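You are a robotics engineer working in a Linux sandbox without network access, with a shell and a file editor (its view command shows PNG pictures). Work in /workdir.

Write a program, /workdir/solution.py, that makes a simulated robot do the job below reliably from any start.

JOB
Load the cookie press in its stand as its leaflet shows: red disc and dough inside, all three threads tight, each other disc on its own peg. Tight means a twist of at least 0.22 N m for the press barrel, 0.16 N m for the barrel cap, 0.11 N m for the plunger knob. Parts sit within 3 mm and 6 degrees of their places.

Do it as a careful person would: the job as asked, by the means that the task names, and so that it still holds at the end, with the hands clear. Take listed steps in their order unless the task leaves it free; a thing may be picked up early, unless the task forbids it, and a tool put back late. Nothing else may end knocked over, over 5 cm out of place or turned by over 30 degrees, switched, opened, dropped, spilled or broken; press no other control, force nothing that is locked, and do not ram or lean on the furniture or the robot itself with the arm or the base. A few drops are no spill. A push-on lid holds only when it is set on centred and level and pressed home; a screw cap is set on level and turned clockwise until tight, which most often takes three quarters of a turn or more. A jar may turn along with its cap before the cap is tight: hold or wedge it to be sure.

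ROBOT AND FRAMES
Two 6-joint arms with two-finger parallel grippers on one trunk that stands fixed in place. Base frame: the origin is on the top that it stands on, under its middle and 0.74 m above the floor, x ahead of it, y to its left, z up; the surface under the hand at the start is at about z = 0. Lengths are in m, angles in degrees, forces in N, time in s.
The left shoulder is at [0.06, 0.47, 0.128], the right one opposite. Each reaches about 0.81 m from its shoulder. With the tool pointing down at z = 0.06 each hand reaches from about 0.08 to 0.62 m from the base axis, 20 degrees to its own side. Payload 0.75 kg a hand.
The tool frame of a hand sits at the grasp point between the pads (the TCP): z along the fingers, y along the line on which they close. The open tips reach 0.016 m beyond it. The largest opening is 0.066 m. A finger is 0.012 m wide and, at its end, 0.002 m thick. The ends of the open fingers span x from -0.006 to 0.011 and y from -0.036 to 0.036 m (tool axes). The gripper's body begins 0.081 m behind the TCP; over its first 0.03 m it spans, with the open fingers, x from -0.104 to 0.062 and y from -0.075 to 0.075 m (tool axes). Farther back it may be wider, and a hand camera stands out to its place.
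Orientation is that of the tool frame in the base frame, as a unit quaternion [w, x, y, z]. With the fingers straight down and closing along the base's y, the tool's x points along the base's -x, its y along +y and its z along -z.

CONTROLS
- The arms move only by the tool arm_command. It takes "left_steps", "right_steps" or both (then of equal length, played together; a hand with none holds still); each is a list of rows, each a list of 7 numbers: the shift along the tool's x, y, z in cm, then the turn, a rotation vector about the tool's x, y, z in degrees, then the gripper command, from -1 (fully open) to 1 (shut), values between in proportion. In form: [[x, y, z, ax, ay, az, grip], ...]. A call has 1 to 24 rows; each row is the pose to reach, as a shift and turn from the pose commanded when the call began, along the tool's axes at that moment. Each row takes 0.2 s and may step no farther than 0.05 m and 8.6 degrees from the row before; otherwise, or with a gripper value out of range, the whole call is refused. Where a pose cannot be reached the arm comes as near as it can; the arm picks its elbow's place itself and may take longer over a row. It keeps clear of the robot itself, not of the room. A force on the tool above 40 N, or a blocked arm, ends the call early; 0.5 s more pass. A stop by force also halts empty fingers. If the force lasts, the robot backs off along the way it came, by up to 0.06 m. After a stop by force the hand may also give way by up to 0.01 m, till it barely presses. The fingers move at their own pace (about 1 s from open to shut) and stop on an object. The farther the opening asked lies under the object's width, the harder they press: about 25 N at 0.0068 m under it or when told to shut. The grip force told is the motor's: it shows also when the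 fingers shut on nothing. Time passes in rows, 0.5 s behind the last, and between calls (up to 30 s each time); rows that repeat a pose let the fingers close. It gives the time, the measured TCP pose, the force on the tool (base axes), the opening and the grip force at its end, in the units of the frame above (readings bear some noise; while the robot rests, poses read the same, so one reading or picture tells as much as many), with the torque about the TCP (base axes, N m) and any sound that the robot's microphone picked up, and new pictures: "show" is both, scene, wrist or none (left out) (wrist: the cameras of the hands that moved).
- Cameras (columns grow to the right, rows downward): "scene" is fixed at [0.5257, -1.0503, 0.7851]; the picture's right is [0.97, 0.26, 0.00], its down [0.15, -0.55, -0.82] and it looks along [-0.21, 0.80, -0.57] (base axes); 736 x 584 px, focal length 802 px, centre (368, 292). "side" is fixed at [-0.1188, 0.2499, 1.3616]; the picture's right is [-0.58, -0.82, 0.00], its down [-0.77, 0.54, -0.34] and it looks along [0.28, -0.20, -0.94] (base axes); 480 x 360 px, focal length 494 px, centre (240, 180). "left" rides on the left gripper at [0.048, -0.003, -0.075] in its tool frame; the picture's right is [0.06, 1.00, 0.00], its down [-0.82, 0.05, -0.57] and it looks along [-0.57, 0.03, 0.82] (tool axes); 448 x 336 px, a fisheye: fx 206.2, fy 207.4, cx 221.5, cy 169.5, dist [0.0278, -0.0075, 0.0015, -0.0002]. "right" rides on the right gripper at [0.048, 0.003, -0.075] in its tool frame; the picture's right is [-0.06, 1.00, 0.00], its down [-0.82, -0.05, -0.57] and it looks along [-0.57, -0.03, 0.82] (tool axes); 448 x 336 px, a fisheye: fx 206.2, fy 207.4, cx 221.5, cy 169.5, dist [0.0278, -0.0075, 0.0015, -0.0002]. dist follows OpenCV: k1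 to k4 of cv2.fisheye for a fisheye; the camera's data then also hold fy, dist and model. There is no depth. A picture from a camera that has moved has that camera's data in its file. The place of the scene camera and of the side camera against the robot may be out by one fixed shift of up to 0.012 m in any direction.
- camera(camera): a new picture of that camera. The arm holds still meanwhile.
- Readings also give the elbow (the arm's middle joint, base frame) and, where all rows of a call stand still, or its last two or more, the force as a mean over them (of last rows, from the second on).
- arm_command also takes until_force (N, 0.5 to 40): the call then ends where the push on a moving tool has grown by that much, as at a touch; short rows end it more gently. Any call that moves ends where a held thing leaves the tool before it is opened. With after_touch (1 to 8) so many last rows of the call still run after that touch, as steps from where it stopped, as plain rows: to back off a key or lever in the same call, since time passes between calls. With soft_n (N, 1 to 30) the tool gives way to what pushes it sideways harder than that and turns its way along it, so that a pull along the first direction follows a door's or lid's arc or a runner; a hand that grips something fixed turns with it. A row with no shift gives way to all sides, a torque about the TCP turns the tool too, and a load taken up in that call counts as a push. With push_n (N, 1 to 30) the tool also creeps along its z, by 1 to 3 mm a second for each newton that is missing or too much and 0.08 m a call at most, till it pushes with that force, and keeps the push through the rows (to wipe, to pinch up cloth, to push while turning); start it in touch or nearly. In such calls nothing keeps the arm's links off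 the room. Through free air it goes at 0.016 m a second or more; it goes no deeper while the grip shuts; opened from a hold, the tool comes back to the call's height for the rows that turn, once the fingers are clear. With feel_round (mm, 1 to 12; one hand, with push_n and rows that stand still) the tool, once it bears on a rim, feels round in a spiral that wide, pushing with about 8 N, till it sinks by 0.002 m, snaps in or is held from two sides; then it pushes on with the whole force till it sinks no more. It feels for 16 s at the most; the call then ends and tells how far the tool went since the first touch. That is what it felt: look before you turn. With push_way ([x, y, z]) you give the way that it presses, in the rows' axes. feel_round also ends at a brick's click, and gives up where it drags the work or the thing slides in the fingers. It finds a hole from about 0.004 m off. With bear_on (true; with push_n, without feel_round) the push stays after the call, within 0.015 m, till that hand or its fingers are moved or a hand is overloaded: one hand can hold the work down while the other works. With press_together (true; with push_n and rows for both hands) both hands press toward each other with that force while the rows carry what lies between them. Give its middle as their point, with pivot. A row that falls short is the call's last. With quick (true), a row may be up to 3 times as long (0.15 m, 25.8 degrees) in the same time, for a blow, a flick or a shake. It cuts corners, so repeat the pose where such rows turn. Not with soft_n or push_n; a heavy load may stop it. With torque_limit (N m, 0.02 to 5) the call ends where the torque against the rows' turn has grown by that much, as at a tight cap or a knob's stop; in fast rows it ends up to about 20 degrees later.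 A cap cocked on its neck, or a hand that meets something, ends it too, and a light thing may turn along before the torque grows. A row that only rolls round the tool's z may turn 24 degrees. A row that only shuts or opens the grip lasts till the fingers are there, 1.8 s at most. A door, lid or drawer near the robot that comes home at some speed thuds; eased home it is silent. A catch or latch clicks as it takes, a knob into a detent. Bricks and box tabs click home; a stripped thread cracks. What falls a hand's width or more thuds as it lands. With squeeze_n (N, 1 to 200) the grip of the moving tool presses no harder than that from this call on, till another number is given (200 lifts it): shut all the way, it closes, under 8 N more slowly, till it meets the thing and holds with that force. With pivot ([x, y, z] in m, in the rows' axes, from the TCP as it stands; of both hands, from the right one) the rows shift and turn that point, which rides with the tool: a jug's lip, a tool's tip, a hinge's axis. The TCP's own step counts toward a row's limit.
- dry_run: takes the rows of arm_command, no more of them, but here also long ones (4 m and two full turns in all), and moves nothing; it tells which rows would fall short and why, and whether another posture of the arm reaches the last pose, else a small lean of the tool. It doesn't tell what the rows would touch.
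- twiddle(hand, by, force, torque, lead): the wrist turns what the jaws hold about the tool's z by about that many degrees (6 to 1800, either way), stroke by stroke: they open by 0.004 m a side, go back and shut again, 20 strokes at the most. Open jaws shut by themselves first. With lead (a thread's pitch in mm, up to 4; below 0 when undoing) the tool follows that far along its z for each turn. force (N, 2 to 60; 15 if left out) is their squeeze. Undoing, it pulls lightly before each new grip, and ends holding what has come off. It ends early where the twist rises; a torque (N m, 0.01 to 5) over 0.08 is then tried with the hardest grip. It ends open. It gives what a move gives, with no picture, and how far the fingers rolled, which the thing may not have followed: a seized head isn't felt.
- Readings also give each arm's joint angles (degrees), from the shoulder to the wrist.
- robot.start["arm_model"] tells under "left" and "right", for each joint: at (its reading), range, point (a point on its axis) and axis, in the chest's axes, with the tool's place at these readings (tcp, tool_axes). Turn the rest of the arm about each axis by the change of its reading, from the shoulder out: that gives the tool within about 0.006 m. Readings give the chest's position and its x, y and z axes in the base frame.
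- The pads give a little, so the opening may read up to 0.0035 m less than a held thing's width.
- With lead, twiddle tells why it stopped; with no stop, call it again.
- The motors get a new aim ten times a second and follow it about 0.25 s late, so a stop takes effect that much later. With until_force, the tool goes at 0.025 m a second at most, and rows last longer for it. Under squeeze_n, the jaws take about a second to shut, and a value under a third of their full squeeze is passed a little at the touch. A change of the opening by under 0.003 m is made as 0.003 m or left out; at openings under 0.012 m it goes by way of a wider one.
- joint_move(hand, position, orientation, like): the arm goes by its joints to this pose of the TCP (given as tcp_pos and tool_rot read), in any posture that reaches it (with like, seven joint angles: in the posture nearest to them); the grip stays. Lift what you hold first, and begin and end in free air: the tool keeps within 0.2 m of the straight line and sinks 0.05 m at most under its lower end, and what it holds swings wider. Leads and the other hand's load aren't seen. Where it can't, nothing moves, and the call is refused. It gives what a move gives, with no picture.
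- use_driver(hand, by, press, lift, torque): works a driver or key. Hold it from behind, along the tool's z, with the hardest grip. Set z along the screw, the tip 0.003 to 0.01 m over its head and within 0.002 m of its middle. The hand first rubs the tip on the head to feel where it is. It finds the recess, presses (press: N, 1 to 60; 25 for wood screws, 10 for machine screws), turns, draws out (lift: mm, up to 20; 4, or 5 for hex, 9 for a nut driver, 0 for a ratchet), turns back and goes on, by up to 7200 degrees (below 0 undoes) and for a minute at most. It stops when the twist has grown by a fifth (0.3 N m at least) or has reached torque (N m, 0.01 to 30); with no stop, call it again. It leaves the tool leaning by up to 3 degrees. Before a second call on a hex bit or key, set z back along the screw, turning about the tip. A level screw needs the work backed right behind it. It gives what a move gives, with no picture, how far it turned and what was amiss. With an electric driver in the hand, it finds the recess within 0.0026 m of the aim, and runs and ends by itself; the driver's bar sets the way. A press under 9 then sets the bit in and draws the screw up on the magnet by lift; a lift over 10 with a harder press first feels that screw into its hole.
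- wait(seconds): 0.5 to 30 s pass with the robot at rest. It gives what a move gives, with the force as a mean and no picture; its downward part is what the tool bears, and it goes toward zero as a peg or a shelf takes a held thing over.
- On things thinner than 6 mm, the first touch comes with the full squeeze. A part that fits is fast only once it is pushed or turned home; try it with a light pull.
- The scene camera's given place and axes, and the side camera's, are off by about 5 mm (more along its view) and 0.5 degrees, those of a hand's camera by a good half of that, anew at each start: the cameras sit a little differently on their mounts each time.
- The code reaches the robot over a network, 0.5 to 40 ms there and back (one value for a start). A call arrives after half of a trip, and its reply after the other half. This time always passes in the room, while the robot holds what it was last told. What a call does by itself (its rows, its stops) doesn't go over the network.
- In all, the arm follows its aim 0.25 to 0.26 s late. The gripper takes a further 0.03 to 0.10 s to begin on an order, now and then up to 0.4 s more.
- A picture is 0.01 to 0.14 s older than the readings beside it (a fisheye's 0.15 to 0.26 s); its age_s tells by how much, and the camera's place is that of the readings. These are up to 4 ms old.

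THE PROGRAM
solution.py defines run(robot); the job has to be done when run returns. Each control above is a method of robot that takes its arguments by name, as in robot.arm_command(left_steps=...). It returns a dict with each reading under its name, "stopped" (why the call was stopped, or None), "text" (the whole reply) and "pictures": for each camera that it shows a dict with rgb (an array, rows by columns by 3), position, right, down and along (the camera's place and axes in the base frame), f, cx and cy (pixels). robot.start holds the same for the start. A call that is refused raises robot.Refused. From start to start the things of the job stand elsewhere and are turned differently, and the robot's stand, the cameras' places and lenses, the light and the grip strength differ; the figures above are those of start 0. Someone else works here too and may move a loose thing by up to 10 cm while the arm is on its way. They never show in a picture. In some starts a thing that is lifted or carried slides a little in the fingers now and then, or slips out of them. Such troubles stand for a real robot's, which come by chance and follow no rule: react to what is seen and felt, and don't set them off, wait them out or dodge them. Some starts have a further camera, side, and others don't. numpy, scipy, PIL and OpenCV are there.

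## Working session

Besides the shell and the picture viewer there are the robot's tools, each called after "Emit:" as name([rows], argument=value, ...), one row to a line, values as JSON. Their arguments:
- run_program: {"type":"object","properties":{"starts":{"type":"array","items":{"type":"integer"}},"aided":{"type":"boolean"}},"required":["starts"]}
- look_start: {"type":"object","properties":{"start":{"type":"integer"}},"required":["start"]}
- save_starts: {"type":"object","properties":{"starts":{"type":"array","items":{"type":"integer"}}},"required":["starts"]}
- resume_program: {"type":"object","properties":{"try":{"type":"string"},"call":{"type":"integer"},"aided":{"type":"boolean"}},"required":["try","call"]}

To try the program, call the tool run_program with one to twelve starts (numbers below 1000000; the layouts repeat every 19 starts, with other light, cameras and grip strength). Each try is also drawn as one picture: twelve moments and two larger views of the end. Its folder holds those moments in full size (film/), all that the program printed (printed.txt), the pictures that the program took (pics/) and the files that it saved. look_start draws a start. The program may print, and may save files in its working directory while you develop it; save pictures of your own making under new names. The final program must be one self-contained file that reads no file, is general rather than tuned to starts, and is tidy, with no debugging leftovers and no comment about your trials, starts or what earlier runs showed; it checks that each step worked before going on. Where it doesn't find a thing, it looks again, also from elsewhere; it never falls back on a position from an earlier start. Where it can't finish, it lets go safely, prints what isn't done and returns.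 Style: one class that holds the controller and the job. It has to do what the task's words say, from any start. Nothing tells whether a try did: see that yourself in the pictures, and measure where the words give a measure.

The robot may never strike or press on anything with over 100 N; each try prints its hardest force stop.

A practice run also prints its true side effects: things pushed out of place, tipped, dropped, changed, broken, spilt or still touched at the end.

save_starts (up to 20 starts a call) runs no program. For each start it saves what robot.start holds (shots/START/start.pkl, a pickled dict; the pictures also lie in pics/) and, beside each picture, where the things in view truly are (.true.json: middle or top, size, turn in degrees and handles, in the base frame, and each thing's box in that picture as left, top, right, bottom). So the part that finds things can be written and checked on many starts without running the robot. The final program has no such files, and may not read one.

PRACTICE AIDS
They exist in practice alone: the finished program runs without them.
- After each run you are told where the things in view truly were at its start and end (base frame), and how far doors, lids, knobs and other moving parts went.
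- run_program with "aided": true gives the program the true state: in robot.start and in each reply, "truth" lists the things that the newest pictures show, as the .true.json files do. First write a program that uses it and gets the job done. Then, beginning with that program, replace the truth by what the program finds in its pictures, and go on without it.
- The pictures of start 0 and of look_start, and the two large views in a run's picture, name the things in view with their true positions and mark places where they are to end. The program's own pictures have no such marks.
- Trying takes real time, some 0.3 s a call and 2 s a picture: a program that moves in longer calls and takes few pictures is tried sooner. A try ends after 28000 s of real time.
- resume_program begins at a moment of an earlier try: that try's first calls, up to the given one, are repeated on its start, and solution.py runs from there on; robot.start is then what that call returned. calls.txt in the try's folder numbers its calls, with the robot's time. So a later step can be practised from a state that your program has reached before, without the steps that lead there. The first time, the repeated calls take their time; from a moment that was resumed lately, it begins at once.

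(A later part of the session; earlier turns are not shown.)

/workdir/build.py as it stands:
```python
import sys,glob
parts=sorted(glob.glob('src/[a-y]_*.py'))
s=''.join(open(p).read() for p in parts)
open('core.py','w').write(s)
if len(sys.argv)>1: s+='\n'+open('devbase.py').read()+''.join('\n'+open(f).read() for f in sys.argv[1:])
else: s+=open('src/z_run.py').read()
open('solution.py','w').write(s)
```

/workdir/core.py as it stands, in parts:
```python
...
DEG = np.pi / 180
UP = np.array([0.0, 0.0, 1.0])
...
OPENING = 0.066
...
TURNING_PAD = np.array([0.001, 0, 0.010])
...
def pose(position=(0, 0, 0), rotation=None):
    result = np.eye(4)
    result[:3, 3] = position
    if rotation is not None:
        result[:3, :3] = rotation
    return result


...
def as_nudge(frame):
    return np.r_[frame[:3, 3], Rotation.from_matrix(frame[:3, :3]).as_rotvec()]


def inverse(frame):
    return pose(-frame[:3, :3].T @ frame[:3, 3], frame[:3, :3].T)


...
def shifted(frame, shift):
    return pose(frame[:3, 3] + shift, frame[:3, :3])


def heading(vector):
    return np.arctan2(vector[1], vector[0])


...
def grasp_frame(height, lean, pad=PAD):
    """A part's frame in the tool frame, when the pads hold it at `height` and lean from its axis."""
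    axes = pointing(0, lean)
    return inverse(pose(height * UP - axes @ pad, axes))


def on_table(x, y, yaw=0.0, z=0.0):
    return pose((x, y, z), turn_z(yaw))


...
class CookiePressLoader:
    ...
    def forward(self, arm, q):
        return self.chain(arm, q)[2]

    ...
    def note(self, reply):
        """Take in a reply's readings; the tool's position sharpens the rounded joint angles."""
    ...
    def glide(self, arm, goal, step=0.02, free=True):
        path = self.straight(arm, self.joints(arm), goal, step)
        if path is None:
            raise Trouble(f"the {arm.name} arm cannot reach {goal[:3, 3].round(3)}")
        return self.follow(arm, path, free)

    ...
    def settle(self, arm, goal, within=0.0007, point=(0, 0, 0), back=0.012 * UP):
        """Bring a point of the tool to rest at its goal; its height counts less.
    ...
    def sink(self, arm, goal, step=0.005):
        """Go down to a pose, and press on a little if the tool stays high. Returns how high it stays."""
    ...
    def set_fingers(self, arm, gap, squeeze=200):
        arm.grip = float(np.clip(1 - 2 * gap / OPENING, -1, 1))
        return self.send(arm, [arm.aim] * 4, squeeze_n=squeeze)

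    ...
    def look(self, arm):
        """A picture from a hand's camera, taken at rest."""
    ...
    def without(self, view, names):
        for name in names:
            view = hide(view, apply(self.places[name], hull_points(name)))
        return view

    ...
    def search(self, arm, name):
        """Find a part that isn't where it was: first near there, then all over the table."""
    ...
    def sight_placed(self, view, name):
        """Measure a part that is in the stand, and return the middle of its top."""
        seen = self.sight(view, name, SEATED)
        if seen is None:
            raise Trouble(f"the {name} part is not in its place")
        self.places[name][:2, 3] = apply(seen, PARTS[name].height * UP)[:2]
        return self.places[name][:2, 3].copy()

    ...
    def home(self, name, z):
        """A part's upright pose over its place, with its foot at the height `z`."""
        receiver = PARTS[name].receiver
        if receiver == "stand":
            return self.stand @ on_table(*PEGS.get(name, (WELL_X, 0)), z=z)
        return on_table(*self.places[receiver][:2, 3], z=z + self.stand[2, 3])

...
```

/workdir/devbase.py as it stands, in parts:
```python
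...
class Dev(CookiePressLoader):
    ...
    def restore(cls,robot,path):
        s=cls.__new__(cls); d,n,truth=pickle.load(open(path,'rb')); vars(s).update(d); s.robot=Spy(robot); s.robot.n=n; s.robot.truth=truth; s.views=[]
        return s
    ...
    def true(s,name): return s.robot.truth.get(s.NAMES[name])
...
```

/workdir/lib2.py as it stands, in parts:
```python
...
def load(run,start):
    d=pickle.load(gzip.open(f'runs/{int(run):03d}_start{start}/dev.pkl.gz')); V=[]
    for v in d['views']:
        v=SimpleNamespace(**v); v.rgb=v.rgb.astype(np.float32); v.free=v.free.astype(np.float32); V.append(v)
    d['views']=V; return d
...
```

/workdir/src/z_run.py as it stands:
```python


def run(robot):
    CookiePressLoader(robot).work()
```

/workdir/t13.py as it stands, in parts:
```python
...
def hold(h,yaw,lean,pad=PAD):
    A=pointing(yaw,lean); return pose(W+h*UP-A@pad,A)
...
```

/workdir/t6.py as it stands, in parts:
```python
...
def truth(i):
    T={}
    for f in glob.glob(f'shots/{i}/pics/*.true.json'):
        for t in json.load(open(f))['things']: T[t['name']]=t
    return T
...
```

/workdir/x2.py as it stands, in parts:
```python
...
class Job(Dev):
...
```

```bash
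cd /workdir && for s in 11 6; do echo "=== $s"; grep -E "wind|plan screw" runs/055_start$s/log.txt | grep -v "wind False" | cut -c1-330 | head -32; done
```

```text
=== 11
 plan screw barrel 5.76 right lean 22 stroke 90 holder [-53.  20. 129.  36. -38. -20.] lean 65
   wind barrel True M [7, 9, 8, 35, 51, 40] H [6, 5, 28, 45, 36] F [2, 3]
   [438] stroke 21 True wind True Fz 1.9 Mz 0.4 gf 24.3 24.4  TRUTH barrel [-0.  -0.2] z31 t0 y-77 | ring [-0.  -0.2] z22 t0 y137
 plan screw cap 1.77 left lean 0 stroke 320 holder [ 81.  33. 109.  54. -60. -30.] lean 85
   wind cap True M [27, 30, 31] H [21, 21, 22] F [11]
   [651] stroke 10 True wind True Fz 12.3 Mz 0.31 gf 24.6 24.9  TRUTH cap [-0.   0.8] z119 t0 y97 | barrel [-0.   0.8] z31 t0 y-80
 plan screw knob 1.56 left lean 0 stroke 320 holder [ 65.  19. 119.   0. -43.   0.] lean 85
   wind knob False M [9, 12, 9, 9, 7, 9, 10, 11, 9, 6, 10, 6, 7, 6, 10, 10, 7, 7, 7, 6, 11, 9, 8, 12, 12, 6] H [3, 1, 0, -1, 3] F [6, 11, 13, 15, 16, 12, 16, 17, 17]
   [856] stroke 99 False wind True Fz 15.2 Mz 0.06 gf 24.7 25.0  TRUTH knob [-1.  -1.2] z169 t0 y7 | plunger [-1.  -1.2] z91 t0 y69
   wind knob False M [11, 14, 6, 7, 10, 8, 4, 10, 13, 4, 6, 6, 9, 9, 13, 5, 11, 8, 8, 4, 11, 7, 3, 14, 13, 9] H [8, -2, 4, 5, -3] F [9, 11, 17, 17, 15, 19, 16, 16, 19]
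   [894] stroke 100 False wind True Fz 17.9 Mz 0.09 gf 25.4 25.8  TRUTH knob [-1.  -0.2] z169 t0 y-91 | plunger [-1.  -0.2] z91 t0 y-29
   wind knob False M [14, 10, 12, 8, 8, 4, 4, 13, 7, 11, 13, 9, 10, 2, 9, 7, 13, 10, 7, 4, 11, 12, 9, 11, 8, 4] H [1, 3, 4, 7, 7] F [5, 13, 14, 16, 16, 15, 17, 17, 14]
   [932] stroke 99 False wind True Fz 14.4 Mz 0.04 gf 25.3 25.5  TRUTH knob [-0.   0.8] z169 t0 y170 | plunger [-0.   0.8] z91 t0 y-128
   wind knob False M [11, 11, 7, 13, 11, 9, 7, 6, 6, 10, 8, 3, 11, 7, 15, 10, 7, 8, 13, 9, 10, 13, 8, 9, 7, 14] H [3, 1, 8, 7, -1] F [9, 8, 13, 10, 17, 16, 16, 16, 16]
   [970] stroke 99 False wind True Fz 17.1 Mz 0.14 gf 25.0 25.3  TRUTH knob [-1.   0.8] z169 t0 y73 | plunger [-1.   0.8] z91 t0 y136
 plan screw knob 2.01 left lean 0 stroke 200 holder [ 65.  19. 119.   0. -43.   0.] lean 85
   wind knob False M [7, 7, 14, 10, 6, 10, 12, 10, 8, 11, 9, 14, 10, 14, 10, 9, 13, 16, 10, 8, 11, 12, 16, 11, 11, 9] H [11, 5, 6, 0, 7] F [3, 8, 13, 13, 14, 9, 14, 12, 17]
   [1033] stroke 100 False wind True Fz 14.0 Mz 0.09 gf 24.9 25.0  TRUTH knob [-0.   1.8] z169 t0 y-24 | plunger [-0.   1.8] z91 t0 y38
   wind knob False M [15, 12, 6, 6, 8, 11, 10, 8, 5, 9, 12, 10, 3, 8, 13, 14, 11, 5, 8, 9, 10, 8, 8, 9, 13, 13] H [1, 14, 1, 8, 6] F [0, 14, 15, 14, 15, 15, 17, 17, 14]
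   [1071] stroke 99 False wind True Fz 15.9 Mz 0.13 gf 24.5 24.8  TRUTH knob [-1.  -0.2] z169 t0 y-123 | plunger [-1.  -0.2] z91 t0 y-60
   wind knob False M [15, 11, 14, 13, 6, 6, 5, 9, 6, 5, 9, 13, 9, 8, 7, 9, 9, 9, 10, 8, 11, 6, 11, 7, 0, 3] H [5, 8, 3, 2, 0] F [4, 7, 16, 13, 16, 18, 16, 16, 16]
   [1109] stroke 100 False wind True Fz 16.4 Mz 0.03 gf 23.7 24.9  TRUTH knob [-0.   0.8] z169 t0 y141 | plunger [-0.   0.8] z91 t0 y-157
   wind knob False M [10, 14, 8, 7, 5, 7, 5, 8, 3, 8, 11, 9, 8, 9, 9, 9, 2, 2, 6, 7, 12, 11, 8, 9, 9, 4] H [8, 4, 4, 1, 5] F [7, 10, 15, 14, 14, 15, 14, 13, 17]
   [1147] stroke 99 False wind True Fz 17.0 Mz 0.04 gf 23.8 25.3  TRUTH knob [-0.   0.8] z169 t0 y42 | plunger [-0.   0.8] z91 t0 y105
   wind knob False M [7, 3, 6, 15, 8, 6, 4, 7, 8, 8, 11, 6, 7, 8, 11, 10, 8, 5, 8, 13, 8, 8, 8, 8, 10, 9] H [5, 3, -1, 7, 6] F [4, 8, 13, 17, 16, 18, 14, 14, 17]
   [1185] stroke 99 False wind True Fz 16.6 Mz 0.09 gf 24.0 25.1  TRUTH knob [-1.  -0.2] z169 t0 y-56 | plunger [-1.  -0.2] z91 t0 y7
 plan screw knob 2.0 left lean 0 stroke 200 holder [ 65.  19. 118.   0. -43.   0.] lean 85
   wind knob False M [9, 14, 14, 15, 12, 11, 15, 13, 12, 12, 10, 12, 11, 13, 8, 9, 13, 11, 15, 8, 7, 15, 5, 8, 8, 12] H [6, 4, 5, 3, 8] F [3, 11, 7, 13, 9, 8, 14, 14, 14]
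   [1244] stroke 100 False wind True Fz 8.8 Mz 0.12 gf 24.0 25.1  TRUTH knob [-1.  -0.2] z169 t0 y-147 | plunger [-1.  -0.2] z91 t0 y-85
   wind knob False M [19, 14, 12, 8, 8, 5, 10, 12, 8, 9, 12, 12, 8, 10, 13, 10, 14, 13, 7, 10, 11, 9, 6, 4, 6, 10] H [-1, 10, 5, 7, 1] F [2, 11, 16, 15, 18, 14, 17, 17, 15]
   [1284] stroke 99 False wind True Fz 17.6 Mz 0.1 gf 24.6 25.1  TRUTH knob [-1.  -0.2] z169 t0 y116 | plunger [-1.  -0.2] z91 t0 y178
   wind knob False M [11, 8, 12, 12, 12, 13, 6, 4, 13, 5, 10, 12, 8, 13, 14, 9, 10, 7, 12, 13, 13, 11, 9, 8, 5, 6] H [4, 9, 12, 3, 0] F [6, 7, 14, 14, 16, 13, 14, 16, 15]
=== 6
 plan screw barrel 5.44 right lean 22 stroke 90 holder [-70.  29. 111.   0. -25.   0.] lean 65
   wind barrel True M [10, 3, 5, 25, 37, 42] H [-1, 6, 25, 33, 35] F [1, 2]
   [489] stroke 21 True wind True Fz 2.5 Mz 0.42 gf 19.7 19.1  TRUTH barrel [ 0.3 -0.3] z31 t0 y60 | ring [ 0.3 -0.3] z22 t0 y30
 plan screw cap 1.15 right lean 0 stroke 320 holder [-70.  31. 115.   0. -51.   0.] lean 85
   wind cap True M [24, 25, 29, 32] H [19, 20, 17, 20] F [10, 5]
   [745] stroke 14 True wind True Fz 5.3 Mz 0.32 gf 19.8 19.6  TRUTH cap [ 0.  -1.3] z119 t0 y100 | barrel [ 0.  -1.3] z31 t0 y57
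 plan screw knob 1.56 right lean 0 stroke 320 holder [-70.  22. 114.   0. -41.   0.] lean 85
   wind knob False M [0, 2, 4, -1, 4, 8, -1, 1, 4, 3, 7, 9, 7, 7, 2, 8, 4, 6, 6, 11, 6, 5, 4, 3, 6, 6] H [4, 1, 5, 6, 5] F [12, 12, 14, 15, 10, 7, 12, 11, 10]
   [958] stroke 100 False wind True Fz 9.2 Mz 0.06 gf 16.8 20.1  TRUTH knob [ 0.  -1.3] z169 t0 y175 | plunger [ 0.  -1.3] z91 t0 y-159
   wind knob False M [-2, 3, 4, 5, 2, 0, 5, 4, 4, 6, 3, 12, 5, 10, 4, 8, 8, 3, 7, 4, 8, 10, 4, 4, 10, 8] H [7, 1, 2, 7, 0] F [9, 12, 13, 14, 14, 10, 15, 8, 8]
   [996] stroke 100 False wind True Fz 13.3 Mz 0.08 gf 19.2 20.2  TRUTH knob [0.3 0.8] z169 t0 y80 | plunger [0.3 0.8] z91 t0 y110
   wind knob False M [6, 6, 7, 0, -1, 2, 2, 1, 2, 5, 9, 5, 9, 9, 4, 8, 8, 1, 7, 4, 5, 4, 6, 4, 8, 7] H [4, 3, 1, 7, 1] F [11, 10, 14, 14, 14, 15, 12, 10, 11]
   [1037] stroke 99 False wind True Fz 10.9 Mz 0.07 gf 18.1 20.2  TRUTH knob [-0.3 -1.1] z169 t0 y-21 | plunger [-0.3 -1.1] z91 t0 y9
   wind knob False M [8, 6, 1, 0, 5, 8, 7, 5, 11, 5, 8, 6, 2, 5, 3, 9, 6, 6, 5, 10, 12, 8, 7, 9, 10, 9] H [8, 3, 2, 1, 2] F [7, 13, 12, 13, 13, 8, 14, 8, 14]
   [1075] stroke 99 False wind True Fz 11.4 Mz 0.09 gf 20.2 20.2  TRUTH knob [-1.   0.2] z169 t0 y-113 | plunger [-1.   0.2] z91 t0 y-83
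 plan screw knob 2.11 right lean 0 stroke 200 holder [-70.  22. 113.   0. -40.   0.] lean 85
   wind knob False M [11, 7, 5, 9, 13, 6, 3, 5, 6, 4, 6, 8, 8, 7, 8, 4, 5, 5, 5, 0, 5, 9, 10, 5, 6, 2] H [4, 6, 7, 2, 0] F [2, 9, 12, 12, 14, 14, 12, 13, 14]
   [1140] stroke 100 False wind True Fz 8.6 Mz 0.02 gf 18.1 19.9  TRUTH knob [-1.   0.2] z169 t0 y150 | plunger [-1.   0.2] z91 t0 y-180
   wind knob False M [7, 6, 6, -1, 4, 3, 1, 0, 4, 6, 2, 3, 5, 5, 8, -2, 4, 2, 12, 5, 5, 8, 8, 6, 3, 8] H [2, 5, 6, 2, 5] F [5, 11, 14, 15, 14, 10, 12, 13, 11]
   [1178] stroke 100 False wind True Fz 15.2 Mz 0.08 gf 19.6 20.5  TRUTH knob [-1.   0.2] z169 t0 y59 | plunger [-1.   0.2] z91 t0 y89
   wind knob False M [7, 8, 3, 5, 0, 5, 3, 3, 5, 8, 4, 5, 3, 6, 6, 1, 4, 10, 9, 2, 3, 3, 1, 5, 0, 10] H [2, 3, 0, -1, 4] F [11, 14, 15, 10, 10, 11, 13, 13, 13]
   [1216] stroke 100 False wind True Fz 13.3 Mz 0.1 gf 17.4 20.6  TRUTH knob [-0.  -0.1] z169 t0 y-30 | plunger [-0.  -0.1] z91 t0 y0
   wind knob False M [4, 5, 4, 4, -1, 4, 5, 4, 0, 4, 3, 4, 2, 4, 2, 9, 5, 9, 3, 3, 8, 8, 9, 4, 3, 5] H [6, 6, 6, 6, 4] F [5, 12, 11, 10, 10, 15, 10, 8, 10]
   [1254] stroke 100 False wind True Fz 14.4 Mz 0.05 gf 20.4 19.7  TRUTH knob [-0.7  1.1] z169 t0 y-121 | plunger [-0.7  1.1] z91 t0 y-91
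   wind knob False M [6, 8, 3, 4, 1, 9, 2, 2, 0, 7, 1, 4, 7, 6, 2, 2, 9, 7, 8, 6, 4, 6, 5, 7, 10, 5] H [0, 0, 3, 6, 3] F [14, 9, 11, 11, 13, 6, 9, 11, 8]
   [1292] stroke 100 False wind True Fz 9.0 Mz 0.05 gf 16.3 20.2  TRUTH knob [0.3 0.8] z169 t0 y151 | plunger [0.3 0.8] z91 t0 y-179
 plan screw knob 2.08 right lean 0 stroke 200 holder [-70.  22. 114.   0. -40.   0.] lean 85
   wind knob False M [5, 11, 9, 8, 6, -1, 5, 8, 3, 5, 5, 1, 6, 5, 9, 2, 5, 5, 7, 10, 5, 1, 5, 9, 9, 7] H [0, 7, 3, 5, 5] F [4, 8, 13, 13, 14, 9, 8, 14, 8]
   [1353] stroke 99 False wind True Fz 10.9 Mz 0.07 gf 16.8 20.1  TRUTH knob [-0.7  1.1] z169 t0 y60 | plunger [-0.7  1.1] z91 t0 y90
   wind knob False M [3, 1, 3, 4, 3, 1, 2, 3, 0, 1, 8, 4, 7, 9, 4, 7, 4, 7, 10, 7, 4, 9, 2, 9, -1, 7] H [0, 5, 7, 1, 4] F [11, 10, 14, 13, 14, 12, 13, 12, 11]
   [1391] stroke 100 False wind True Fz 7.8 Mz 0.07 gf 16.4 20.1  TRUTH knob [-0.7  1.1] z169 t0 y-29 | plunger [-0.7  1.1] z91 t0 y1
   wind knob False M [9, 8, 4, 1, 4, 2, 2, 5, -1, -3, 1, 4, 4, 8, 3, 2, 0, 9, 6, 5, 5, 8, 6, 13, 7, 7] H [2, 4, 1, 3, -1] F [10, 12, 10, 14, 9, 10, 7, 6, 15]
```

```bash
cd /workdir && cat > t45.py <<'EOF'
import re,sys,glob
for f in sys.argv[1:]:
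    L=open(f'runs/{f}/log.txt').read().split('\n'); print('==',f); out=[]
    for l in L:
        k=re.search(r'knob \[[^]]*\] z(\d+) t\d+ y(-?\d+)',l); p=re.search(r'plunger \[[^]]*\] z(\d+) t\d+ y(-?\d+)',l); d=re.search(r'dough \[[^]]*\] z(\d+) t\d+ y(-?\d+)',l)
        if k and p:
            rel=(int(p[2])-int(k[2]))%360; s=re.search(r'stroke (\S+) (\S+)',l)
            out.append(f"{s[1] if s else 'rep'}:z{k[1]},rel{rel},p{p[2]}"+(f',d{d[2]}' if d else ''))
    print(' '.join(out[:24]),'...',out[-1])
EOF
python3 t45.py 054_start9 055_start11 055_start6; grep -l "knob" runs/0[345]*/printed.txt | tr '\n' ' '; python3 - <<'EOF'
from lib2 import *
d=load(55,11); v=d['views'][-1]
print(v.truth['plunger knob']); print(v.truth['press plunger']); print(v.truth['chilled dough log'])
EOF
```

```text
== 054_start9
rep:z177,rel103,p-14,d-108 120:z176,rel222,p-15 120:z176,rel342,p-15 120:z176,rel101,p-16 120:z175,rel220,p-17 120:z175,rel340,p-18 120:z174,rel98,p-19 120:z174,rel219,p-19 120:z173,rel338,p-20 120:z173,rel97,p-21 120:z173,rel217,p-21 120:z172,rel336,p-23 120:z172,rel94,p-25 120:z171,rel213,p-26 120:z171,rel333,p-26 120:z171,rel92,p-27 120:z170,rel211,p-29 120:z170,rel330,p-32 119:z169,rel87,p-35 36:z169,rel94,p-64 17:z169,rel104,p-70 rep:z169,rel104,p-70,d-111 rep:z169,rel104,p-70,d-111 rep:z169,rel104,p-70,d-111 ... rep:z169,rel103,p-71,d-111
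== 055_start11
rep:z177,rel62,p153,d-89 320:z176,rel22,p152 320:z175,rel341,p151 320:z173,rel300,p150 320:z172,rel258,p148 320:z171,rel217,p147 320:z170,rel177,p146 228:z169,rel44,p146 99:z169,rel62,p69 100:z169,rel62,p-29 99:z169,rel62,p-128 99:z169,rel63,p136 100:z169,rel62,p38 99:z169,rel63,p-60 100:z169,rel62,p-157 99:z169,rel63,p105 99:z169,rel63,p7 100:z169,rel62,p-85 99:z169,rel62,p178 100:z169,rel63,p79 99:z169,rel62,p-18 100:z169,rel62,p-112 100:z169,rel62,p150 99:z169,rel62,p52 ... rep:z169,rel62,p-29,d25
== 055_start6
rep:z177,rel30,p-75,d-119 320:z176,rel345,p-79 320:z175,rel303,p-81 320:z173,rel262,p-82 320:z172,rel221,p-84 320:z171,rel180,p-85 320:z170,rel138,p-87 228:z169,rel5,p-89 100:z169,rel26,p-159 100:z169,rel30,p110 99:z169,rel30,p9 99:z169,rel30,p-83 100:z169,rel30,p-180 100:z169,rel30,p89 100:z169,rel30,p0 100:z169,rel30,p-91 100:z169,rel30,p-179 99:z169,rel30,p90 100:z169,rel30,p1 100:z169,rel30,p-91 100:z169,rel30,p179 100:z169,rel30,p89 99:z169,rel30,p1 100:z169,rel30,p-90 ... rep:z169,rel30,p0,d96
runs/030_start0/printed.txt runs/031_start0/printed.txt runs/032_start0/printed.txt runs/033_start0/printed.txt runs/034_start0/printed.txt runs/036_start0/printed.txt runs/037_start0/printed.txt runs/039_start0/printed.txt runs/040_start0/printed.txt runs/043_start0/printed.txt runs/047_start0/printed.txt runs/050_start0/printed.txt runs/051_start0/printed.txt runs/052_start0/printed.txt runs/053_start0/printed.txt runs/054_start7/printed.txt runs/054_start9/printed.txt runs/055_start11/printed.txt runs/055_start16/printed.txt runs/055_start6/printed.txt runs/055_start8/printed.txt {'name': 'plunger knob', 'centre': [0.304, 0.053, 0.185], 'size': [0.04, 0.04, 0.031], 'yaw': 7.0, 'tilt': 0, 'foot_top_z': [0.169, 0.2]}
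{'name': 'press plunger', 'centre': [0.304, 0.053, 0.136], 'size': [0.046, 0.046, 0.09], 'yaw': 69.0, 'tilt': 0, 'foot_top_z': [0.091, 0.181]}
{'name': 'chilled dough log', 'centre': [0.304, 0.055, 0.061], 'size': [0.043, 0.043, 0.06], 'yaw': 27.0, 'tilt': 0, 'foot_top_z': [0.031, 0.091]}
```

```bash
cd /workdir && cat t35.py; grep "stroke" runs/054_start9/log.txt | tail -8 | cut -c1-200; ls runs/055_start11 | head -30; ls start0 start0/pics
```

```text
from lib2 import *
def dump(run,start,a,b,names):
    d=load(run,start); prev={}
    V={v.n:v for v in d['views']}
    for n,name,k,o in d['log']:
        if not a<=n<=b: continue
        if n in V:
            T=V[n].truth; print(n,'   view',[(x,T[NAMES[x]]['yaw'],'fresh' if prev.get(x) is not T[NAMES[x]] else 'stale') for x in names]); prev={x:T[NAMES[x]] for x in names}
        if name=='arm_command' and ('torque_limit' in k or 'squeeze_n' in k):
            hand='left' if 'left_steps' in k else 'right'
            print(n,hand,'TURN' if 'torque_limit' in k else 'grip %.0f'%k[hand+'_steps'][0][6],' '.join(f"| {h[0]} j6 {o[h+'_joint angles'][6]} Mz {o[h+'_wrist_torque'][2]} Fz {o[h+'_wrist_force'][2]} z {o[h+'_tcp_pos'][2]*1e3:.1f}" for h in('left','right')),'STOP' if o['stopped'] else '')
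if __name__=='__main__': dump(int(sys.argv[1]),int(sys.argv[2]),int(sys.argv[3]),int(sys.argv[4]),sys.argv[5:])
   [1589] stroke 120 False push False Fz 5.1 Mz 0.04 gf 30.3 30.1  TRUTH knob [ 0.9 -0.7] z171 t0 y121 | plunger [ 0.9 -0.7] z91 t0 y-26
   [1605] stroke 120 False push False Fz 0.2 Mz 0.03 gf 29.5 30.0  TRUTH knob [-0.3  1.2] z171 t0 y1 | plunger [-0.3  1.2] z91 t0 y-26
   [1619] stroke 120 False push False Fz 4.3 Mz 0.01 gf 30.2 30.0  TRUTH knob [ 0.9 -0.7] z171 t0 y-119 | plunger [ 0.9 -0.7] z91 t0 y-27
   [1632] stroke 120 False push False Fz 4.0 Mz 0.03 gf 29.9 30.4  TRUTH knob [ 0.9 -0.7] z170 t0 y120 | plunger [ 0.9 -0.7] z91 t0 y-29
   [1647] stroke 120 False push False Fz 0.0 Mz 0.05 gf 29.8 30.6  TRUTH knob [ 0.9 -0.7] z170 t0 y-2 | plunger [ 0.9 -0.7] z91 t0 y-32
   [1660] stroke 119 False push False Fz 0.8 Mz 0.13 gf 30.2 30.0  TRUTH knob [ 1.9 -0.6] z169 t0 y-122 | plunger [ 1.9 -0.6] z91 t0 y-35
   [1673] stroke 36 True push True Fz -0.3 Mz -0.1 gf 29.8 29.7  TRUTH knob [-2.1 -0.9] z169 t0 y-158 | plunger [-2.1 -0.9] z91 t0 y-64
   [1686] stroke 17 True push True Fz 1.3 Mz -0.2 gf 30.2 29.9  TRUTH knob [-1.  -1.8] z169 t0 y-174 | plunger [-1.  -1.8] z91 t0 y-70
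calls.txt
ck_barrel.pkl
ck_barrel_tight.pkl
ck_cal.pkl
ck_cap.pkl
ck_cap_tight.pkl
ck_dough.pkl
ck_knob.pkl
ck_plunger.pkl
ck_red.pkl
ck_ring.pkl
ck_survey.pkl
dev.pkl.gz
film
film.png
log.txt
pics
printed.txt
solution.py
start0:
pics

start0/pics:
000_left.json
000_left.png
000_right.json
000_right.png
000_scene.json
000_scene.png
000_side.json
000_side.png
```

```bash
cd /workdir && sed -n '915,932p;955,968p' runs/055_start6/calls.txt | cut -c1-160; grep -n "checkpoint" runs/055_start6/log.txt; sed -n '/checkpoint knob call/,$p' runs/055_start6/log.txt | head -24 | cut -c1-170; cat e6.py | head -40; python3 t35.py 54 9 1660 1688 knob plunger; grep -n "torque=" runs/054_start9/solution.py | head
```

```text
915 1283.8 s arm_command
916 1285.5 s arm_command
917 1290.9 s arm_command
918 1293.4 s arm_command
919 1295.1 s arm_command
920 1296.9 s arm_command
921 1296.9 s camera
922 1298.4 s arm_command
923 1302.1 s joint_move
924 1303.1 s wait
925 1303.1 s camera
926 1304.5 s arm_command
927 1306.2 s arm_command
928 1308.0 s arm_command
929 1308.9 s arm_command
930 1310.8 s arm_command
931 1311.8 s arm_command
932 1312.7 s arm_command
955 1334.4 s arm_command
956 1335.3 s arm_command
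957 1337.1 s arm_command
958 1338.8 s arm_command
959 1338.8 s camera
960 1341.0 s arm_command
961 1343.0 s joint_move
962 1344.0 s wait
963 1344.1 s camera
964 1345.4 s arm_command
965 1347.2 s arm_command
966 1348.9 s arm_command
967 1349.8 s arm_command
968 1351.6 s arm_command
1:== checkpoint cal call 72 t=74.0
3:== checkpoint survey call 112 t=108.4
15:== checkpoint ring call 159 t=191.7
28:== checkpoint red call 207 t=244.2
79:== checkpoint barrel call 379 t=488.0
99:== checkpoint barrel_tight call 496 t=652.6
125:== checkpoint dough call 589 t=772.5
138:== checkpoint plunger call 631 t=828.9
154:== checkpoint cap call 681 t=894.0
166:== checkpoint cap_tight call 752 t=1006.4
183:== checkpoint knob call 805 t=1071.8
== checkpoint knob call 805 t=1071.8
 plan screw knob 1.56 right lean 0 stroke 320 holder [-70.  22. 114.   0. -41.   0.] lean 85
   [813] stand True 0.87/129 err [6.4 0.7 0.4] 0.3
   [813] sight cap 0.90/92 0.90/92 err [ 6.2  0.9 -1.2] tilt 0.2
   [823] sight cap 0.82/46 0.82/46 err [ 6.4  0.2 -0.8] tilt 0.1
   [833] stroke 320 False wind False Fz 4.3 Mz 0.03 gf 19.6 19.8  TRUTH knob [-0.3 -2.3] z176 t0 y-64 | plunger [-0.3 -2.3] z91 t0 y-79
   [838] sight cap 0.76/46 0.78/46 err [ 6.3 -0.5 -0.5] tilt 0.2
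   [848] stroke 320 False wind False Fz 0.0 Mz 0.03 gf 19.9 19.9  TRUTH knob [-1.2 -2. ] z175 t0 y-24 | plunger [-1.2 -2. ] z91 t0 y-81
   [853] sight cap 0.86/47 0.86/47 err [ 5.9 -0.6 -0.7] tilt 0.0
   [863] stroke 320 False wind False Fz 1.3 Mz 0.02 gf 20.0 19.9  TRUTH knob [-1. -1.] z173 t0 y16 | plunger [-1. -1.] z91 t0 y-82
   [868] sight cap 0.85/47 0.85/47 err [ 6.6 -0.3 -0.8] tilt 0.0
   [878] stroke 320 False wind False Fz 2.1 Mz 0.03 gf 19.9 19.7  TRUTH knob [-1.2 -2. ] z172 t0 y55 | plunger [-1.2 -2. ] z91 t0 y-84
   [883] sight cap 0.85/47 0.83/47 err [ 6.6 -0.6 -0.8] tilt 0.1
   [892] stroke 320 False wind False Fz 1.4 Mz -0.02 gf 19.2 19.9  TRUTH knob [-1. -1.] z171 t0 y95 | plunger [-1. -1.] z91 t0 y-85
   [897] sight cap 0.85/47 0.82/47 err [ 6.7  0.2 -0.7] tilt 0.1
   [906] stroke 320 False wind False Fz 0.0 Mz 0.03 gf 19.7 19.6  TRUTH knob [-1. -1.] z170 t0 y135 | plunger [-1. -1.] z91 t0 y-87
   [911] sight cap 0.85/47 0.85/47 err [ 6.6 -0.1 -0.7] tilt 0.1
   [920] stroke 228 False wind False Fz 3.6 Mz 0.08 gf 20.1 19.7  TRUTH knob [ 0.  -1.3] z169 t0 y-94 | plunger [ 0.  -1.3] z91 t0 y-89
   [925] sight cap 0.89/47 0.89/47 err [ 6.7  0.2 -0.8] tilt 0.1
   wind knob False M [0, 2, 4, -1, 4, 8, -1, 1, 4, 3, 7, 9, 7, 7, 2, 8, 4, 6, 6, 11, 6, 5, 4, 3, 6, 6] H [4, 1, 5, 6, 5] F [12, 12, 14, 15, 10, 7, 12, 11, 10]
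   [958] stroke 100 False wind True Fz 9.2 Mz 0.06 gf 16.8 20.1  TRUTH knob [ 0.  -1.3] z169 t0 y175 | plunger [ 0.  -1.3] z91 t0 y-159
   [963] sight cap 0.81/47 0.81/47 err [ 6.7 -0.4 -0.7] tilt 0.2
   wind knob False M [-2, 3, 4, 5, 2, 0, 5, 4, 4, 6, 3, 12, 5, 10, 4, 8, 8, 3, 7, 4, 8, 10, 4, 4, 10, 8] H [7, 1, 2, 7, 0] F [9, 12, 13, 14, 14, 10, 15, 8, 8]
   [996] stroke 100 False wind True Fz 13.3 Mz 0.08 gf 19.2 20.2  TRUTH knob [0.3 0.8] z169 t0 y80 | plunger [0.3 0.8] z91 t0 y110
def run(robot):
    c=Job(robot); rng=np.random.default_rng(1); t0=time.time()
    def A(arm,g): c.settle(arm,g,.0006)
    def Bq(arm,g):
        for k in range(5):
            q=c.joints(arm); up=c.straight(arm,q,shifted(g,.012*UP),.02) if k else []; dn=c.straight(arm,(up or [q])[-1],g,.004)
            c.follow(arm,up+up[-1:]+dn)
            if length(c.miss(arm,g)*(1,1,.3))<.0008: break
    def C(arm,g):
        c.glide(arm,g,.006)
        for k in range(6):
            m=c.miss(arm,g)
            if length(m[:2])<.0006 and abs(m[2])<.002: break
            if abs(m[2])>=.002 or length(m[:2])>.004: c.glide(arm,g); continue
            q=c.joints(arm); J=np.stack([(c.forward(arm,q+1e-5*e)[:2,3]-c.forward(arm,q)[:2,3])/1e-5 for e in np.eye(6)[[0,4]]],1)
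            dq=np.zeros(6); dq[[0,4]]=-np.linalg.solve(J.T@J+1e-3*np.eye(2),J.T@m[:2]); c.follow(arm,[q+dq])
    try:
        arm=c.arms[0]; c.park(c.arms[1]); res={}
        for P,lean,spin in (((.27,-.08,.16),22,40),((.30,.0,.16),0,0),((.35,.15,.16),0,90),((.25,-.05,.2),15,0),((.2,.2,.15),0,-40),((.36,.0,.2),30,0),((.3,-.05,.2),75,0),((.3,.05,.16),0,120)):
            for name,f in (('A',A),('B',Bq),('C',C)):
                for rep in range(2):
                    Q=np.array(P)+rng.normal(0,.01,3); g=pose(Q,pointing(c.bearing(arm,Q)+spin*DEG,lean*DEG))
                    q=c.solve(arm,shifted(g,.03*UP+rng.normal(0,.002,3)))
                    if q is None: continue
                    c.swing(arm,q+[.1*rng.choice([-1,1]),-.1,0,0,0,0]); c.swing(arm,q); m0=c.miss(arm,c.forward(arm,q)); n=c.robot.n; f(arm,g); n=c.robot.n-n; m1=c.miss(arm,g)
                    h=shifted(g,-.02*UP); c.glide(arm,h,.005,free=False); m2=c.miss(arm,h); R=turn_z(-c.bearing(arm,Q))
                    res.setdefault(name,[]).append(np.r_[n,R@m0*1000,R@m1*1000,R@m2*1000])
        for k,v in res.items():
            v=np.array(v); print(k,'rms',np.sqrt((v**2).mean(0)),'\n  max',abs(v).max(0),'\n  mean',v.mean(0))
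    except Exception: traceback.print_exc(file=sys.stdout,chain=False)
    c.dump(); print('real',time.time()-t0)
1660 right grip -1 | l j6 2.9 Mz -0.02 Fz -0.5 z 146.9 | r j6 -35.5 Mz -0.02 Fz -0.3 z 203.7 
1665    view [('knob', -122.0, 'fresh'), ('plunger', -35.0, 'fresh')]
1668 right grip 1 | l j6 2.9 Mz -0.03 Fz 0.6 z 147.1 | r j6 -155.6 Mz -0.02 Fz 0.9 z 203.0 
1670 left grip 1 | l j6 3.0 Mz -0.01 Fz 1.0 z 147.3 | r j6 -155.6 Mz 0.0 Fz 0.4 z 203.1 
1671 right TURN | l j6 2.4 Mz 0.06 Fz 2.2 z 146.9 | r j6 -119.1 Mz -0.1 Fz -0.3 z 202.2 STOP
1672 left grip -0 | l j6 2.8 Mz 0.02 Fz -0.5 z 146.9 | r j6 -119.5 Mz -0.01 Fz 0.4 z 202.4 
1673 right grip -1 | l j6 2.8 Mz 0.0 Fz 0.3 z 146.9 | r j6 -119.5 Mz 0.01 Fz -1.8 z 202.5 
1678    view [('knob', -158.0, 'fresh'), ('plunger', -64.0, 'fresh')]
1681 right grip 1 | l j6 2.8 Mz -0.01 Fz 0.3 z 146.9 | r j6 -154.9 Mz -0.02 Fz -0.7 z 200.7 
1683 left grip 1 | l j6 2.9 Mz -0.02 Fz -0.7 z 146.8 | r j6 -155.1 Mz -0.01 Fz -0.2 z 200.5 
1684 right TURN | l j6 2.5 Mz 0.09 Fz 0.1 z 146.9 | r j6 -137.4 Mz -0.2 Fz 1.3 z 200.2 STOP
1685 left grip -0 | l j6 2.4 Mz -0.03 Fz 0.6 z 146.5 | r j6 -138.4 Mz 0.02 Fz 0.8 z 200.4 
1686 right grip -1 | l j6 2.4 Mz 0.04 Fz -0.3 z 146.6 | r j6 -138.4 Mz -0.03 Fz -1.8 z 200.5 
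79:    "barrel": SimpleNamespace(grip=0.085, turns=1.5, seat=0.031, torque=0.34, base="ring", height=0.038, leans=(45, 55, 65)),
80:    "cap": SimpleNamespace(grip=0.009, turns=1.5, seat=0.119, torque=0.26, base="barrel", height=0.085, leans=(70, 78, 85)),
81:    "knob": SimpleNamespace(grip=0.021, turns=6.0, seat=0.170, torque=0.15, base="plunger", height=0.148, leans=(85, -85))}
```

```bash
cd /workdir && grep -n "restore" e*.py x*.py | head; python3 - <<'EOF'
from lib2 import *
d=load(55,6)
for n,name,k,o in d['log']:
    if n in (822,823,961,962) or 926<=n<=958:
        print(n,name,{a:(len(b) if 'steps' in a else b) for a,b in k.items() if a not in('orientation',)}, 'L',o.get('left_joint angles'),o.get('left_finger_gap'),o.get('left_wrist_torque'),'R',o.get('right_joint angles')[-1] if 'right_joint angles' in o else '',o.get('right_finger_gap'),o.get('right_wrist_torque',[0,0,0])[2])
EOF
```

```text
e3.py:2:    c=Dev.restore(robot,'/workdir/runs/011_start0/ck_cal.pkl'); t0=time.time()
e4.py:3:    c=Dev.restore(robot,'/workdir/runs/030_start0/ck_knob.pkl'); L,R=c.arms
822 wait {'seconds': 0.5} L [70.2, 21.6, 0.0, 113.7, -0.1, -39.1, -0.8] 0.0396 [-0.03, 0.01, 0.0] R -157.6 0.066 0.02
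823 camera {'camera': 'right'} L None None None R  None 0
926 arm_command {'right_steps': 4} L [70.1, 22.1, 0.0, 113.4, -0.7, -39.1, -0.5] 0.04 [0.01, 0.03, 0.0] R -157.9 0.0657 0.0
927 arm_command {'right_steps': 6} L [70.1, 22.1, 0.0, 113.4, -0.7, -39.1, -0.5] 0.04 [0.07, 0.01, 0.0] R -157.9 0.0657 0.03
928 arm_command {'right_steps': 4, 'squeeze_n': 200} L [70.1, 22.1, 0.0, 113.4, -0.7, -39.1, -0.5] 0.04 [0.04, 0.0, -0.02] R -157.8 0.0387 0.01
929 arm_command {'right_steps': 2} L [70.1, 22.1, 0.0, 113.4, -0.7, -39.2, -0.5] 0.04 [0.04, 0.02, -0.04] R -157.8 0.0387 0.01
930 arm_command {'left_steps': 4, 'squeeze_n': 200} L [70.2, 22.1, 0.0, 113.4, -0.6, -38.9, -0.3] 0.0111 [-0.03, 0.01, 0.03] R -157.7 0.0387 0.02
931 arm_command {'right_steps': 2} L [70.2, 22.1, 0.0, 113.4, -0.5, -38.8, 0.1] 0.0111 [0.27, 0.23, 0.02] R -153.8 0.0387 0.0
932 arm_command {'right_steps': 2} L [70.2, 22.0, 0.0, 113.4, -0.5, -38.7, 0.1] 0.0113 [0.25, 0.14, 0.04] R -150.2 0.0387 0.02
933 arm_command {'right_steps': 2} L [70.2, 22.0, 0.0, 113.4, -0.5, -38.7, 0.0] 0.0113 [0.31, 0.22, 0.02] R -146.6 0.0387 0.04
934 arm_command {'right_steps': 2} L [70.2, 22.0, 0.0, 113.4, -0.5, -38.7, 0.0] 0.0113 [0.27, 0.28, -0.01] R -142.5 0.0387 -0.01
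935 arm_command {'right_steps': 2} L [70.1, 22.0, 0.0, 113.4, -0.5, -38.6, 0.1] 0.0111 [0.21, 0.16, 0.0] R -138.7 0.0387 0.04
936 arm_command {'right_steps': 2} L [70.2, 22.0, 0.0, 113.4, -0.5, -38.6, -0.2] 0.011 [0.21, 0.14, -0.05] R -135.0 0.0387 0.08
937 arm_command {'right_steps': 2} L [70.2, 22.0, 0.0, 113.4, -0.5, -38.6, -0.1] 0.0111 [0.33, 0.25, 0.0] R -130.8 0.0387 -0.01
938 arm_command {'right_steps': 2} L [70.2, 22.0, 0.0, 113.4, -0.5, -38.6, -0.2] 0.0112 [0.15, 0.14, -0.03] R -127.1 0.0387 0.01
939 arm_command {'right_steps': 2} L [70.1, 22.0, 0.0, 113.3, -0.5, -38.5, -0.2] 0.0113 [0.25, 0.2, -0.07] R -123.6 0.0387 0.04
940 arm_command {'right_steps': 2} L [70.2, 22.0, 0.0, 113.3, -0.5, -38.5, -0.3] 0.0113 [0.09, 0.06, 0.0] R -119.6 0.0388 0.03
941 arm_command {'right_steps': 2} L [70.2, 22.0, 0.0, 113.3, -0.5, -38.5, -0.3] 0.0112 [0.16, 0.08, -0.03] R -115.9 0.0388 0.07
942 arm_command {'right_steps': 2} L [70.2, 22.0, 0.0, 113.3, -0.5, -38.5, -0.3] 0.011 [0.02, 0.06, -0.03] R -112.2 0.0386 0.09
943 arm_command {'right_steps': 2} L [70.1, 22.0, 0.0, 113.3, -0.5, -38.5, -0.3] 0.0111 [0.16, 0.1, -0.03] R -108.4 0.0386 0.07
944 arm_command {'right_steps': 2} L [70.1, 22.0, 0.0, 113.3, -0.5, -38.5, -0.3] 0.0111 [0.16, 0.12, -0.05] R -104.3 0.0386 0.07
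945 arm_command {'right_steps': 2} L [70.1, 22.0, 0.0, 113.3, -0.5, -38.5, -0.3] 0.011 [0.05, 0.04, -0.02] R -100.2 0.0386 0.02
946 arm_command {'right_steps': 2} L [70.1, 22.0, 0.0, 113.3, -0.5, -38.5, -0.4] 0.0113 [0.02, 0.03, -0.02] R -96.5 0.0371 0.08
947 arm_command {'right_steps': 2} L [70.2, 22.0, 0.0, 113.3, -0.5, -38.4, -0.5] 0.0112 [0.01, 0.06, 0.0] R -92.6 0.0366 0.04
948 arm_command {'right_steps': 2} L [70.2, 22.0, 0.0, 113.3, -0.5, -38.5, -0.4] 0.0112 [0.17, 0.11, -0.09] R -89.1 0.0365 0.06
949 arm_command {'right_steps': 2} L [70.2, 22.0, 0.0, 113.3, -0.5, -38.5, -0.4] 0.011 [0.11, 0.07, -0.04] R -85.4 0.0364 0.06
950 arm_command {'right_steps': 2} L [70.2, 22.0, 0.0, 113.3, -0.5, -38.5, -0.4] 0.0111 [0.06, 0.03, -0.02] R -81.1 0.0364 0.11
951 arm_command {'right_steps': 2} L [70.2, 22.0, 0.0, 113.3, -0.5, -38.5, -0.4] 0.011 [0.07, 0.04, -0.03] R -77.5 0.0364 0.06
952 arm_command {'right_steps': 2} L [70.1, 22.0, 0.0, 113.3, -0.5, -38.5, -0.3] 0.0113 [0.23, 0.14, -0.04] R -73.6 0.0362 0.05
953 arm_command {'right_steps': 2} L [70.2, 22.0, 0.0, 113.3, -0.5, -38.5, -0.3] 0.0112 [0.11, 0.06, -0.01] R -69.6 0.0362 0.04
954 arm_command {'right_steps': 2} L [70.2, 22.0, 0.0, 113.3, -0.5, -38.5, -0.4] 0.0112 [0.09, 0.06, -0.05] R -65.7 0.0359 0.03
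955 arm_command {'right_steps': 2} L [70.2, 22.0, 0.0, 113.3, -0.5, -38.5, -0.3] 0.011 [0.13, 0.12, -0.06] R -61.8 0.0354 0.06
956 arm_command {'right_steps': 2} L [70.2, 22.0, 0.0, 113.3, -0.5, -38.5, -0.3] 0.0111 [0.21, 0.16, -0.05] R -58.1 0.0351 0.06
957 arm_command {'left_steps': 4, 'squeeze_n': 200} L [70.2, 22.0, 0.0, 113.3, -0.5, -38.5, -0.3] 0.0401 [0.06, 0.03, -0.01] R -57.5 0.0348 -0.05
958 arm_command {'right_steps': 4, 'squeeze_n': 200} L [70.2, 22.0, 0.0, 113.3, -0.5, -38.5, -0.3] 0.0401 [0.05, -0.01, 0.01] R -57.5 0.0658 -0.01
961 joint_move {'hand': 'right', 'position': [0.2622183916702417, -0.08779698900067612, 0.24297775528355994], 'like': [61.65651248850291, 15.969054936149837, 0.0, 65.87541177689367, 1.0112464158531695, 99.41049468430629, -157.8347326102152]} L [70.2, 22.0, 0.0, 113.3, -0.5, -38.5, -0.3] 0.0401 [0.08, 0.03, 0.02] R -157.7 0.0658 0.0
962 wait {'seconds': 0.5} L [70.2, 22.0, 0.0, 113.3, -0.5, -38.5, -0.3] 0.0401 [0.09, 0.0, 0.04] R -157.7 0.0658 0.0
```

```bash
cd /workdir && cat > e7.py <<'EOF'
def setup(robot):
    c=Job.restore(robot,'/workdir/runs/055_start6/ck_knob.pkl'); c.robot.n=961; L,R=c.arms
    L.aim=R.aim=None; c.note(robot.start)
    R.aim=np.array([61.65651248850291, 15.969054936149837, 65.87541177689367, 1.0112464158531695, 99.41049468430629, -157.8347326102152])*DEG*R.sign
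    L.grip=1-2*.04/OPENING; R.grip=-1.0
    c.places['knob']=c.home('knob',.170)
    return c,L,R
def yaws(c):
    c.robot.camera(camera='scene'); k,p=c.true('knob')['yaw'],c.true('plunger')['yaw']; return f'rel {(p-k)%360:.0f} p {p:.0f}'
def grip_knob(c,R,q0):
    axis=c.sight_placed(c.without(c.look(R),['knob']),'cap'); c.places['knob']=on_table(*axis,z=c.stand[2,3]+.170)
    tool=c.places['knob']@on_table(0,0,q0)@inverse(grasp_frame(.021,0,TURNING_PAD))
    c.settle(R,shifted(tool,.022*UP),.0012); c.sink(R,tool); c.set_fingers(R,0); return tool
def roll(c,R,step,rows,**k):
    aims=[R.aim+np.r_[0,0,0,0,0,step*(i+1)*DEG*c.way] for i in range(rows)]
    origin=inverse(c.forward(R,R.aim)); steps=[as_nudge(origin@c.forward(R,q)) for q in aims]
    r=c.robot.arm_command(right_steps=[[0,0,0,0,0,step*(i+1),R.grip] for i in range(rows)],**k)
    R.aim=None if r['stopped'] else aims[-1]; c.note(r); return r
def steps(c,L,R,n,step):
    out=[]
    for i in range(n):
        r=roll(c,R,step,1); out.append((100*r['right_wrist_torque'][2],-100*r['left_wrist_torque'][2],(R.aim[5]-R.read[5])*c.way/DEG))
    o=np.array(out); print('    lag',o[:,2].round(1).tolist(),'M',o[3:,0].mean().round(1),'H',o[3:,1].mean().round(1),'gap',L.gap,R.gap)
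def run(robot):
    t0=time.time(); c,L,R=setup(robot)
    try:
        T=c.tool(R); c.way=np.sign(as_nudge(inverse(c.forward(R,R.read))@c.forward(R,R.read+[0,0,0,0,0,.1]))[5])
        q0=heading(T[:3,1])-np.pi/2; hold=c.tool(L); print(yaws(c),'hold',hold[:3,3],'way',c.way)
        print('free'); steps(c,L,R,6,3); roll(c,R,-18,1)
        grip_knob(c,R,q0); print('no holder'); steps(c,L,R,6,3)
        for depth in (0,.008,.016,-.004):
            c.set_fingers(L,.04); c.glide(L,hold@pose((0,0,depth)),.004,free=False); c.set_fingers(L,0)
            print('depth',depth,((inverse(hold)@c.tool(L))[:3,3]*1e3).round(1),yaws(c)); steps(c,L,R,10,2); print('   ',yaws(c))
            o=[]
            for i in range(4):
                c.note(c.robot.wait(seconds=1)); o.append(round((R.aim[5]-R.read[5])*c.way/DEG,1))
            print('    decay',o)
        c.set_fingers(L,.04); c.glide(L,hold,.004,free=False); c.set_fingers(L,0)
        for step,rows in ((2,8),(7,4),(20,2)):
            for lim in (.08,.13):
                a=R.read[5]; r=roll(c,R,step,rows,torque_limit=lim)
                print('speed',step,'limit',lim,'stopped',bool(r['stopped']),'turned',round((R.read[5]-a)*c.way/DEG,1),'M',r['right_wrist_torque'][2],'H',r['left_wrist_torque'][2],yaws(c))
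                c.set_fingers(L,.04); c.set_fingers(L,0)
    except Exception: traceback.print_exc(file=sys.stdout,chain=False)
    print('real',time.time()-t0)
EOF
python3 build.py x2.py e7.py
```

```text
(no output)
```

Emit:
resume_program(try="055_start6", call=961, aided=true)

```text
start 6: the program ran to its end; ended at 1470 s after 123 calls; force stops 0; side effects: press plunger is still touched; press knob is still touched; picture: runs/056_start6/film.png
truly, at the start (base frame, m): press stand middle [0.321, -0.058, 0.028], turned 16.0 degrees; nose ring middle [0.04, 0.137, 0.01], turned 18.0 degrees; blue disc middle [0.088, -0.23, 0.016], turned -97.0 degrees; red disc middle [0.161, -0.239, 0.016], turned -97.0 degrees; green disc middle [0.235, -0.248, 0.016], turned -97.0 degrees; yellow disc middle [0.308, -0.256, 0.016], turned -97.0 degrees; chilled dough log middle [0.241, 0.235, 0.034], turned -85.0 degrees; press plunger middle [0.418, 0.242, 0.045], turned -28.0 degrees; press barrel middle [0.222, 0.378, 0.026], turned -125.0 degrees; barrel cap middle [0.381, 0.114, 0.009], turned -34.0 degrees; plunger knob middle [0.113, -0.035, 0.016], turned -75.0 degrees; white saucer middle [0.241, 0.235, 0.007], turned -85.0 degrees; ribbed drainer middle [0.198, -0.243, 0.007], turned -97.0 degrees; press leaflet middle [0.576, -0.017, 0.133], turned -90.0 degrees
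truly, at the end (base frame, m): press stand middle [0.322, -0.061, 0.028], turned 17.0 degrees; nose ring middle [0.257, -0.081, 0.032], turned 22.0 degrees; blue disc middle [0.088, -0.23, 0.016], turned -97.0 degrees; red disc middle [0.258, -0.081, 0.028], turned -69.0 degrees; green disc middle [0.235, -0.248, 0.016], turned -97.0 degrees; yellow disc middle [0.308, -0.256, 0.016], turned -97.0 degrees; chilled dough log middle [0.257, -0.083, 0.061], turned -130.0 degrees; press plunger middle [0.256, -0.081, 0.138], turned -28.0 degrees; press barrel middle [0.257, -0.081, 0.081], turned 50.0 degrees; barrel cap middle [0.257, -0.081, 0.128], turned 99.0 degrees; plunger knob middle [0.256, -0.081, 0.187], turned -54.0 degrees; ribbed drainer middle [0.198, -0.243, 0.007], turned -97.0 degrees; press leaflet middle [0.576, -0.017, 0.133], turned -90.0 degrees; white saucer middle [0.241, 0.235, 0.007], turned -85.0 degrees
rel 26 p -160 hold [ 0.26 -0.07  0.15] way 1.0
free
    lag [0.3, 0.4, 0.4, 0.3, 0.3, 0.4] M -0.3 H 1.7 gap 0.0401 0.066
   [971] sight cap 0.80/45 0.80/45 err [ 6.4 -0.7 -1.3] tilt 0.1
no holder
    lag [0.2, 0.5, 0.2, 0.1, 0.3, -0.0] M 0.3 H -0.3 gap 0.0401 0.0386
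depth 0 [ 0.9 -0.4 -1.3] rel 26 p -178
    lag [1.0, 0.8, 0.8, 0.8, 0.9, 0.9, 1.0, 0.9, 1.1, 1.0] M 8.9 H 6.0 gap 0.011 0.0386
    rel 26 p 163
    decay [np.float64(0.9), np.float64(0.8), np.float64(0.7), np.float64(0.7)]
depth 0.008 [-1.3 -0.5  9.3] rel 25 p 162
    lag [0.9, 0.9, 1.1, 0.9, 1.2, 1.1, 1.3, 1.3, 1.0, 0.8] M 11.6 H 8.7 gap 0.0082 0.0386
    rel 26 p 143
    decay [np.float64(0.8), np.float64(0.7), np.float64(0.7), np.float64(0.7)]
depth 0.016 [-2.8 -1.  17.3] rel 25 p 142
    lag [1.1, 0.9, 1.1, 1.1, 0.8, 0.9, 1.1, 1.0, 1.3, 1.4] M 11.4 H 9.0 gap 0.0068 0.0386
    rel 26 p 124
    decay [np.float64(1.3), np.float64(1.2), np.float64(1.2), np.float64(1.1)]
depth -0.004 [-0.6 -0.6 -5.7] rel 26 p 123
    lag [0.7, 0.9, 0.8, 1.0, 0.5, 0.8, 0.5, 0.4, 0.7, 0.3] M 3.4 H 4.6 gap 0.0105 0.0386
    rel 25 p 102
    decay [np.float64(0.3), np.float64(0.3), np.float64(0.3), np.float64(0.3)]
   [1061 arm_command t=1441.8] stopped in row 3 (right hand): the torque grew by the amount asked; the commanded pose is now the measured one
speed 2 limit 0.08 stopped True turned 4.4 M -0.06 H 0.12 rel 26 p 98
speed 2 limit 0.13 stopped False turned 15.0 M 0.13 H -0.05 rel 26 p 83
   [1069 arm_command t=1452.3] stopped in row 3 (right hand): the torque grew by the amount asked; the commanded pose is now the measured one
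speed 7 limit 0.08 stopped True turned 3.7 M -0.12 H 0.06 rel 26 p 79
speed 7 limit 0.13 stopped False turned 27.2 M 0.08 H -0.03 rel 26 p 52
speed 20 limit 0.08 stopped False turned 39.1 M 0.04 H -0.07 rel 25 p 12
speed 20 limit 0.13 stopped False turned 39.4 M 0.1 H -0.07 rel 26 p -27
real 361.55004382133484
```

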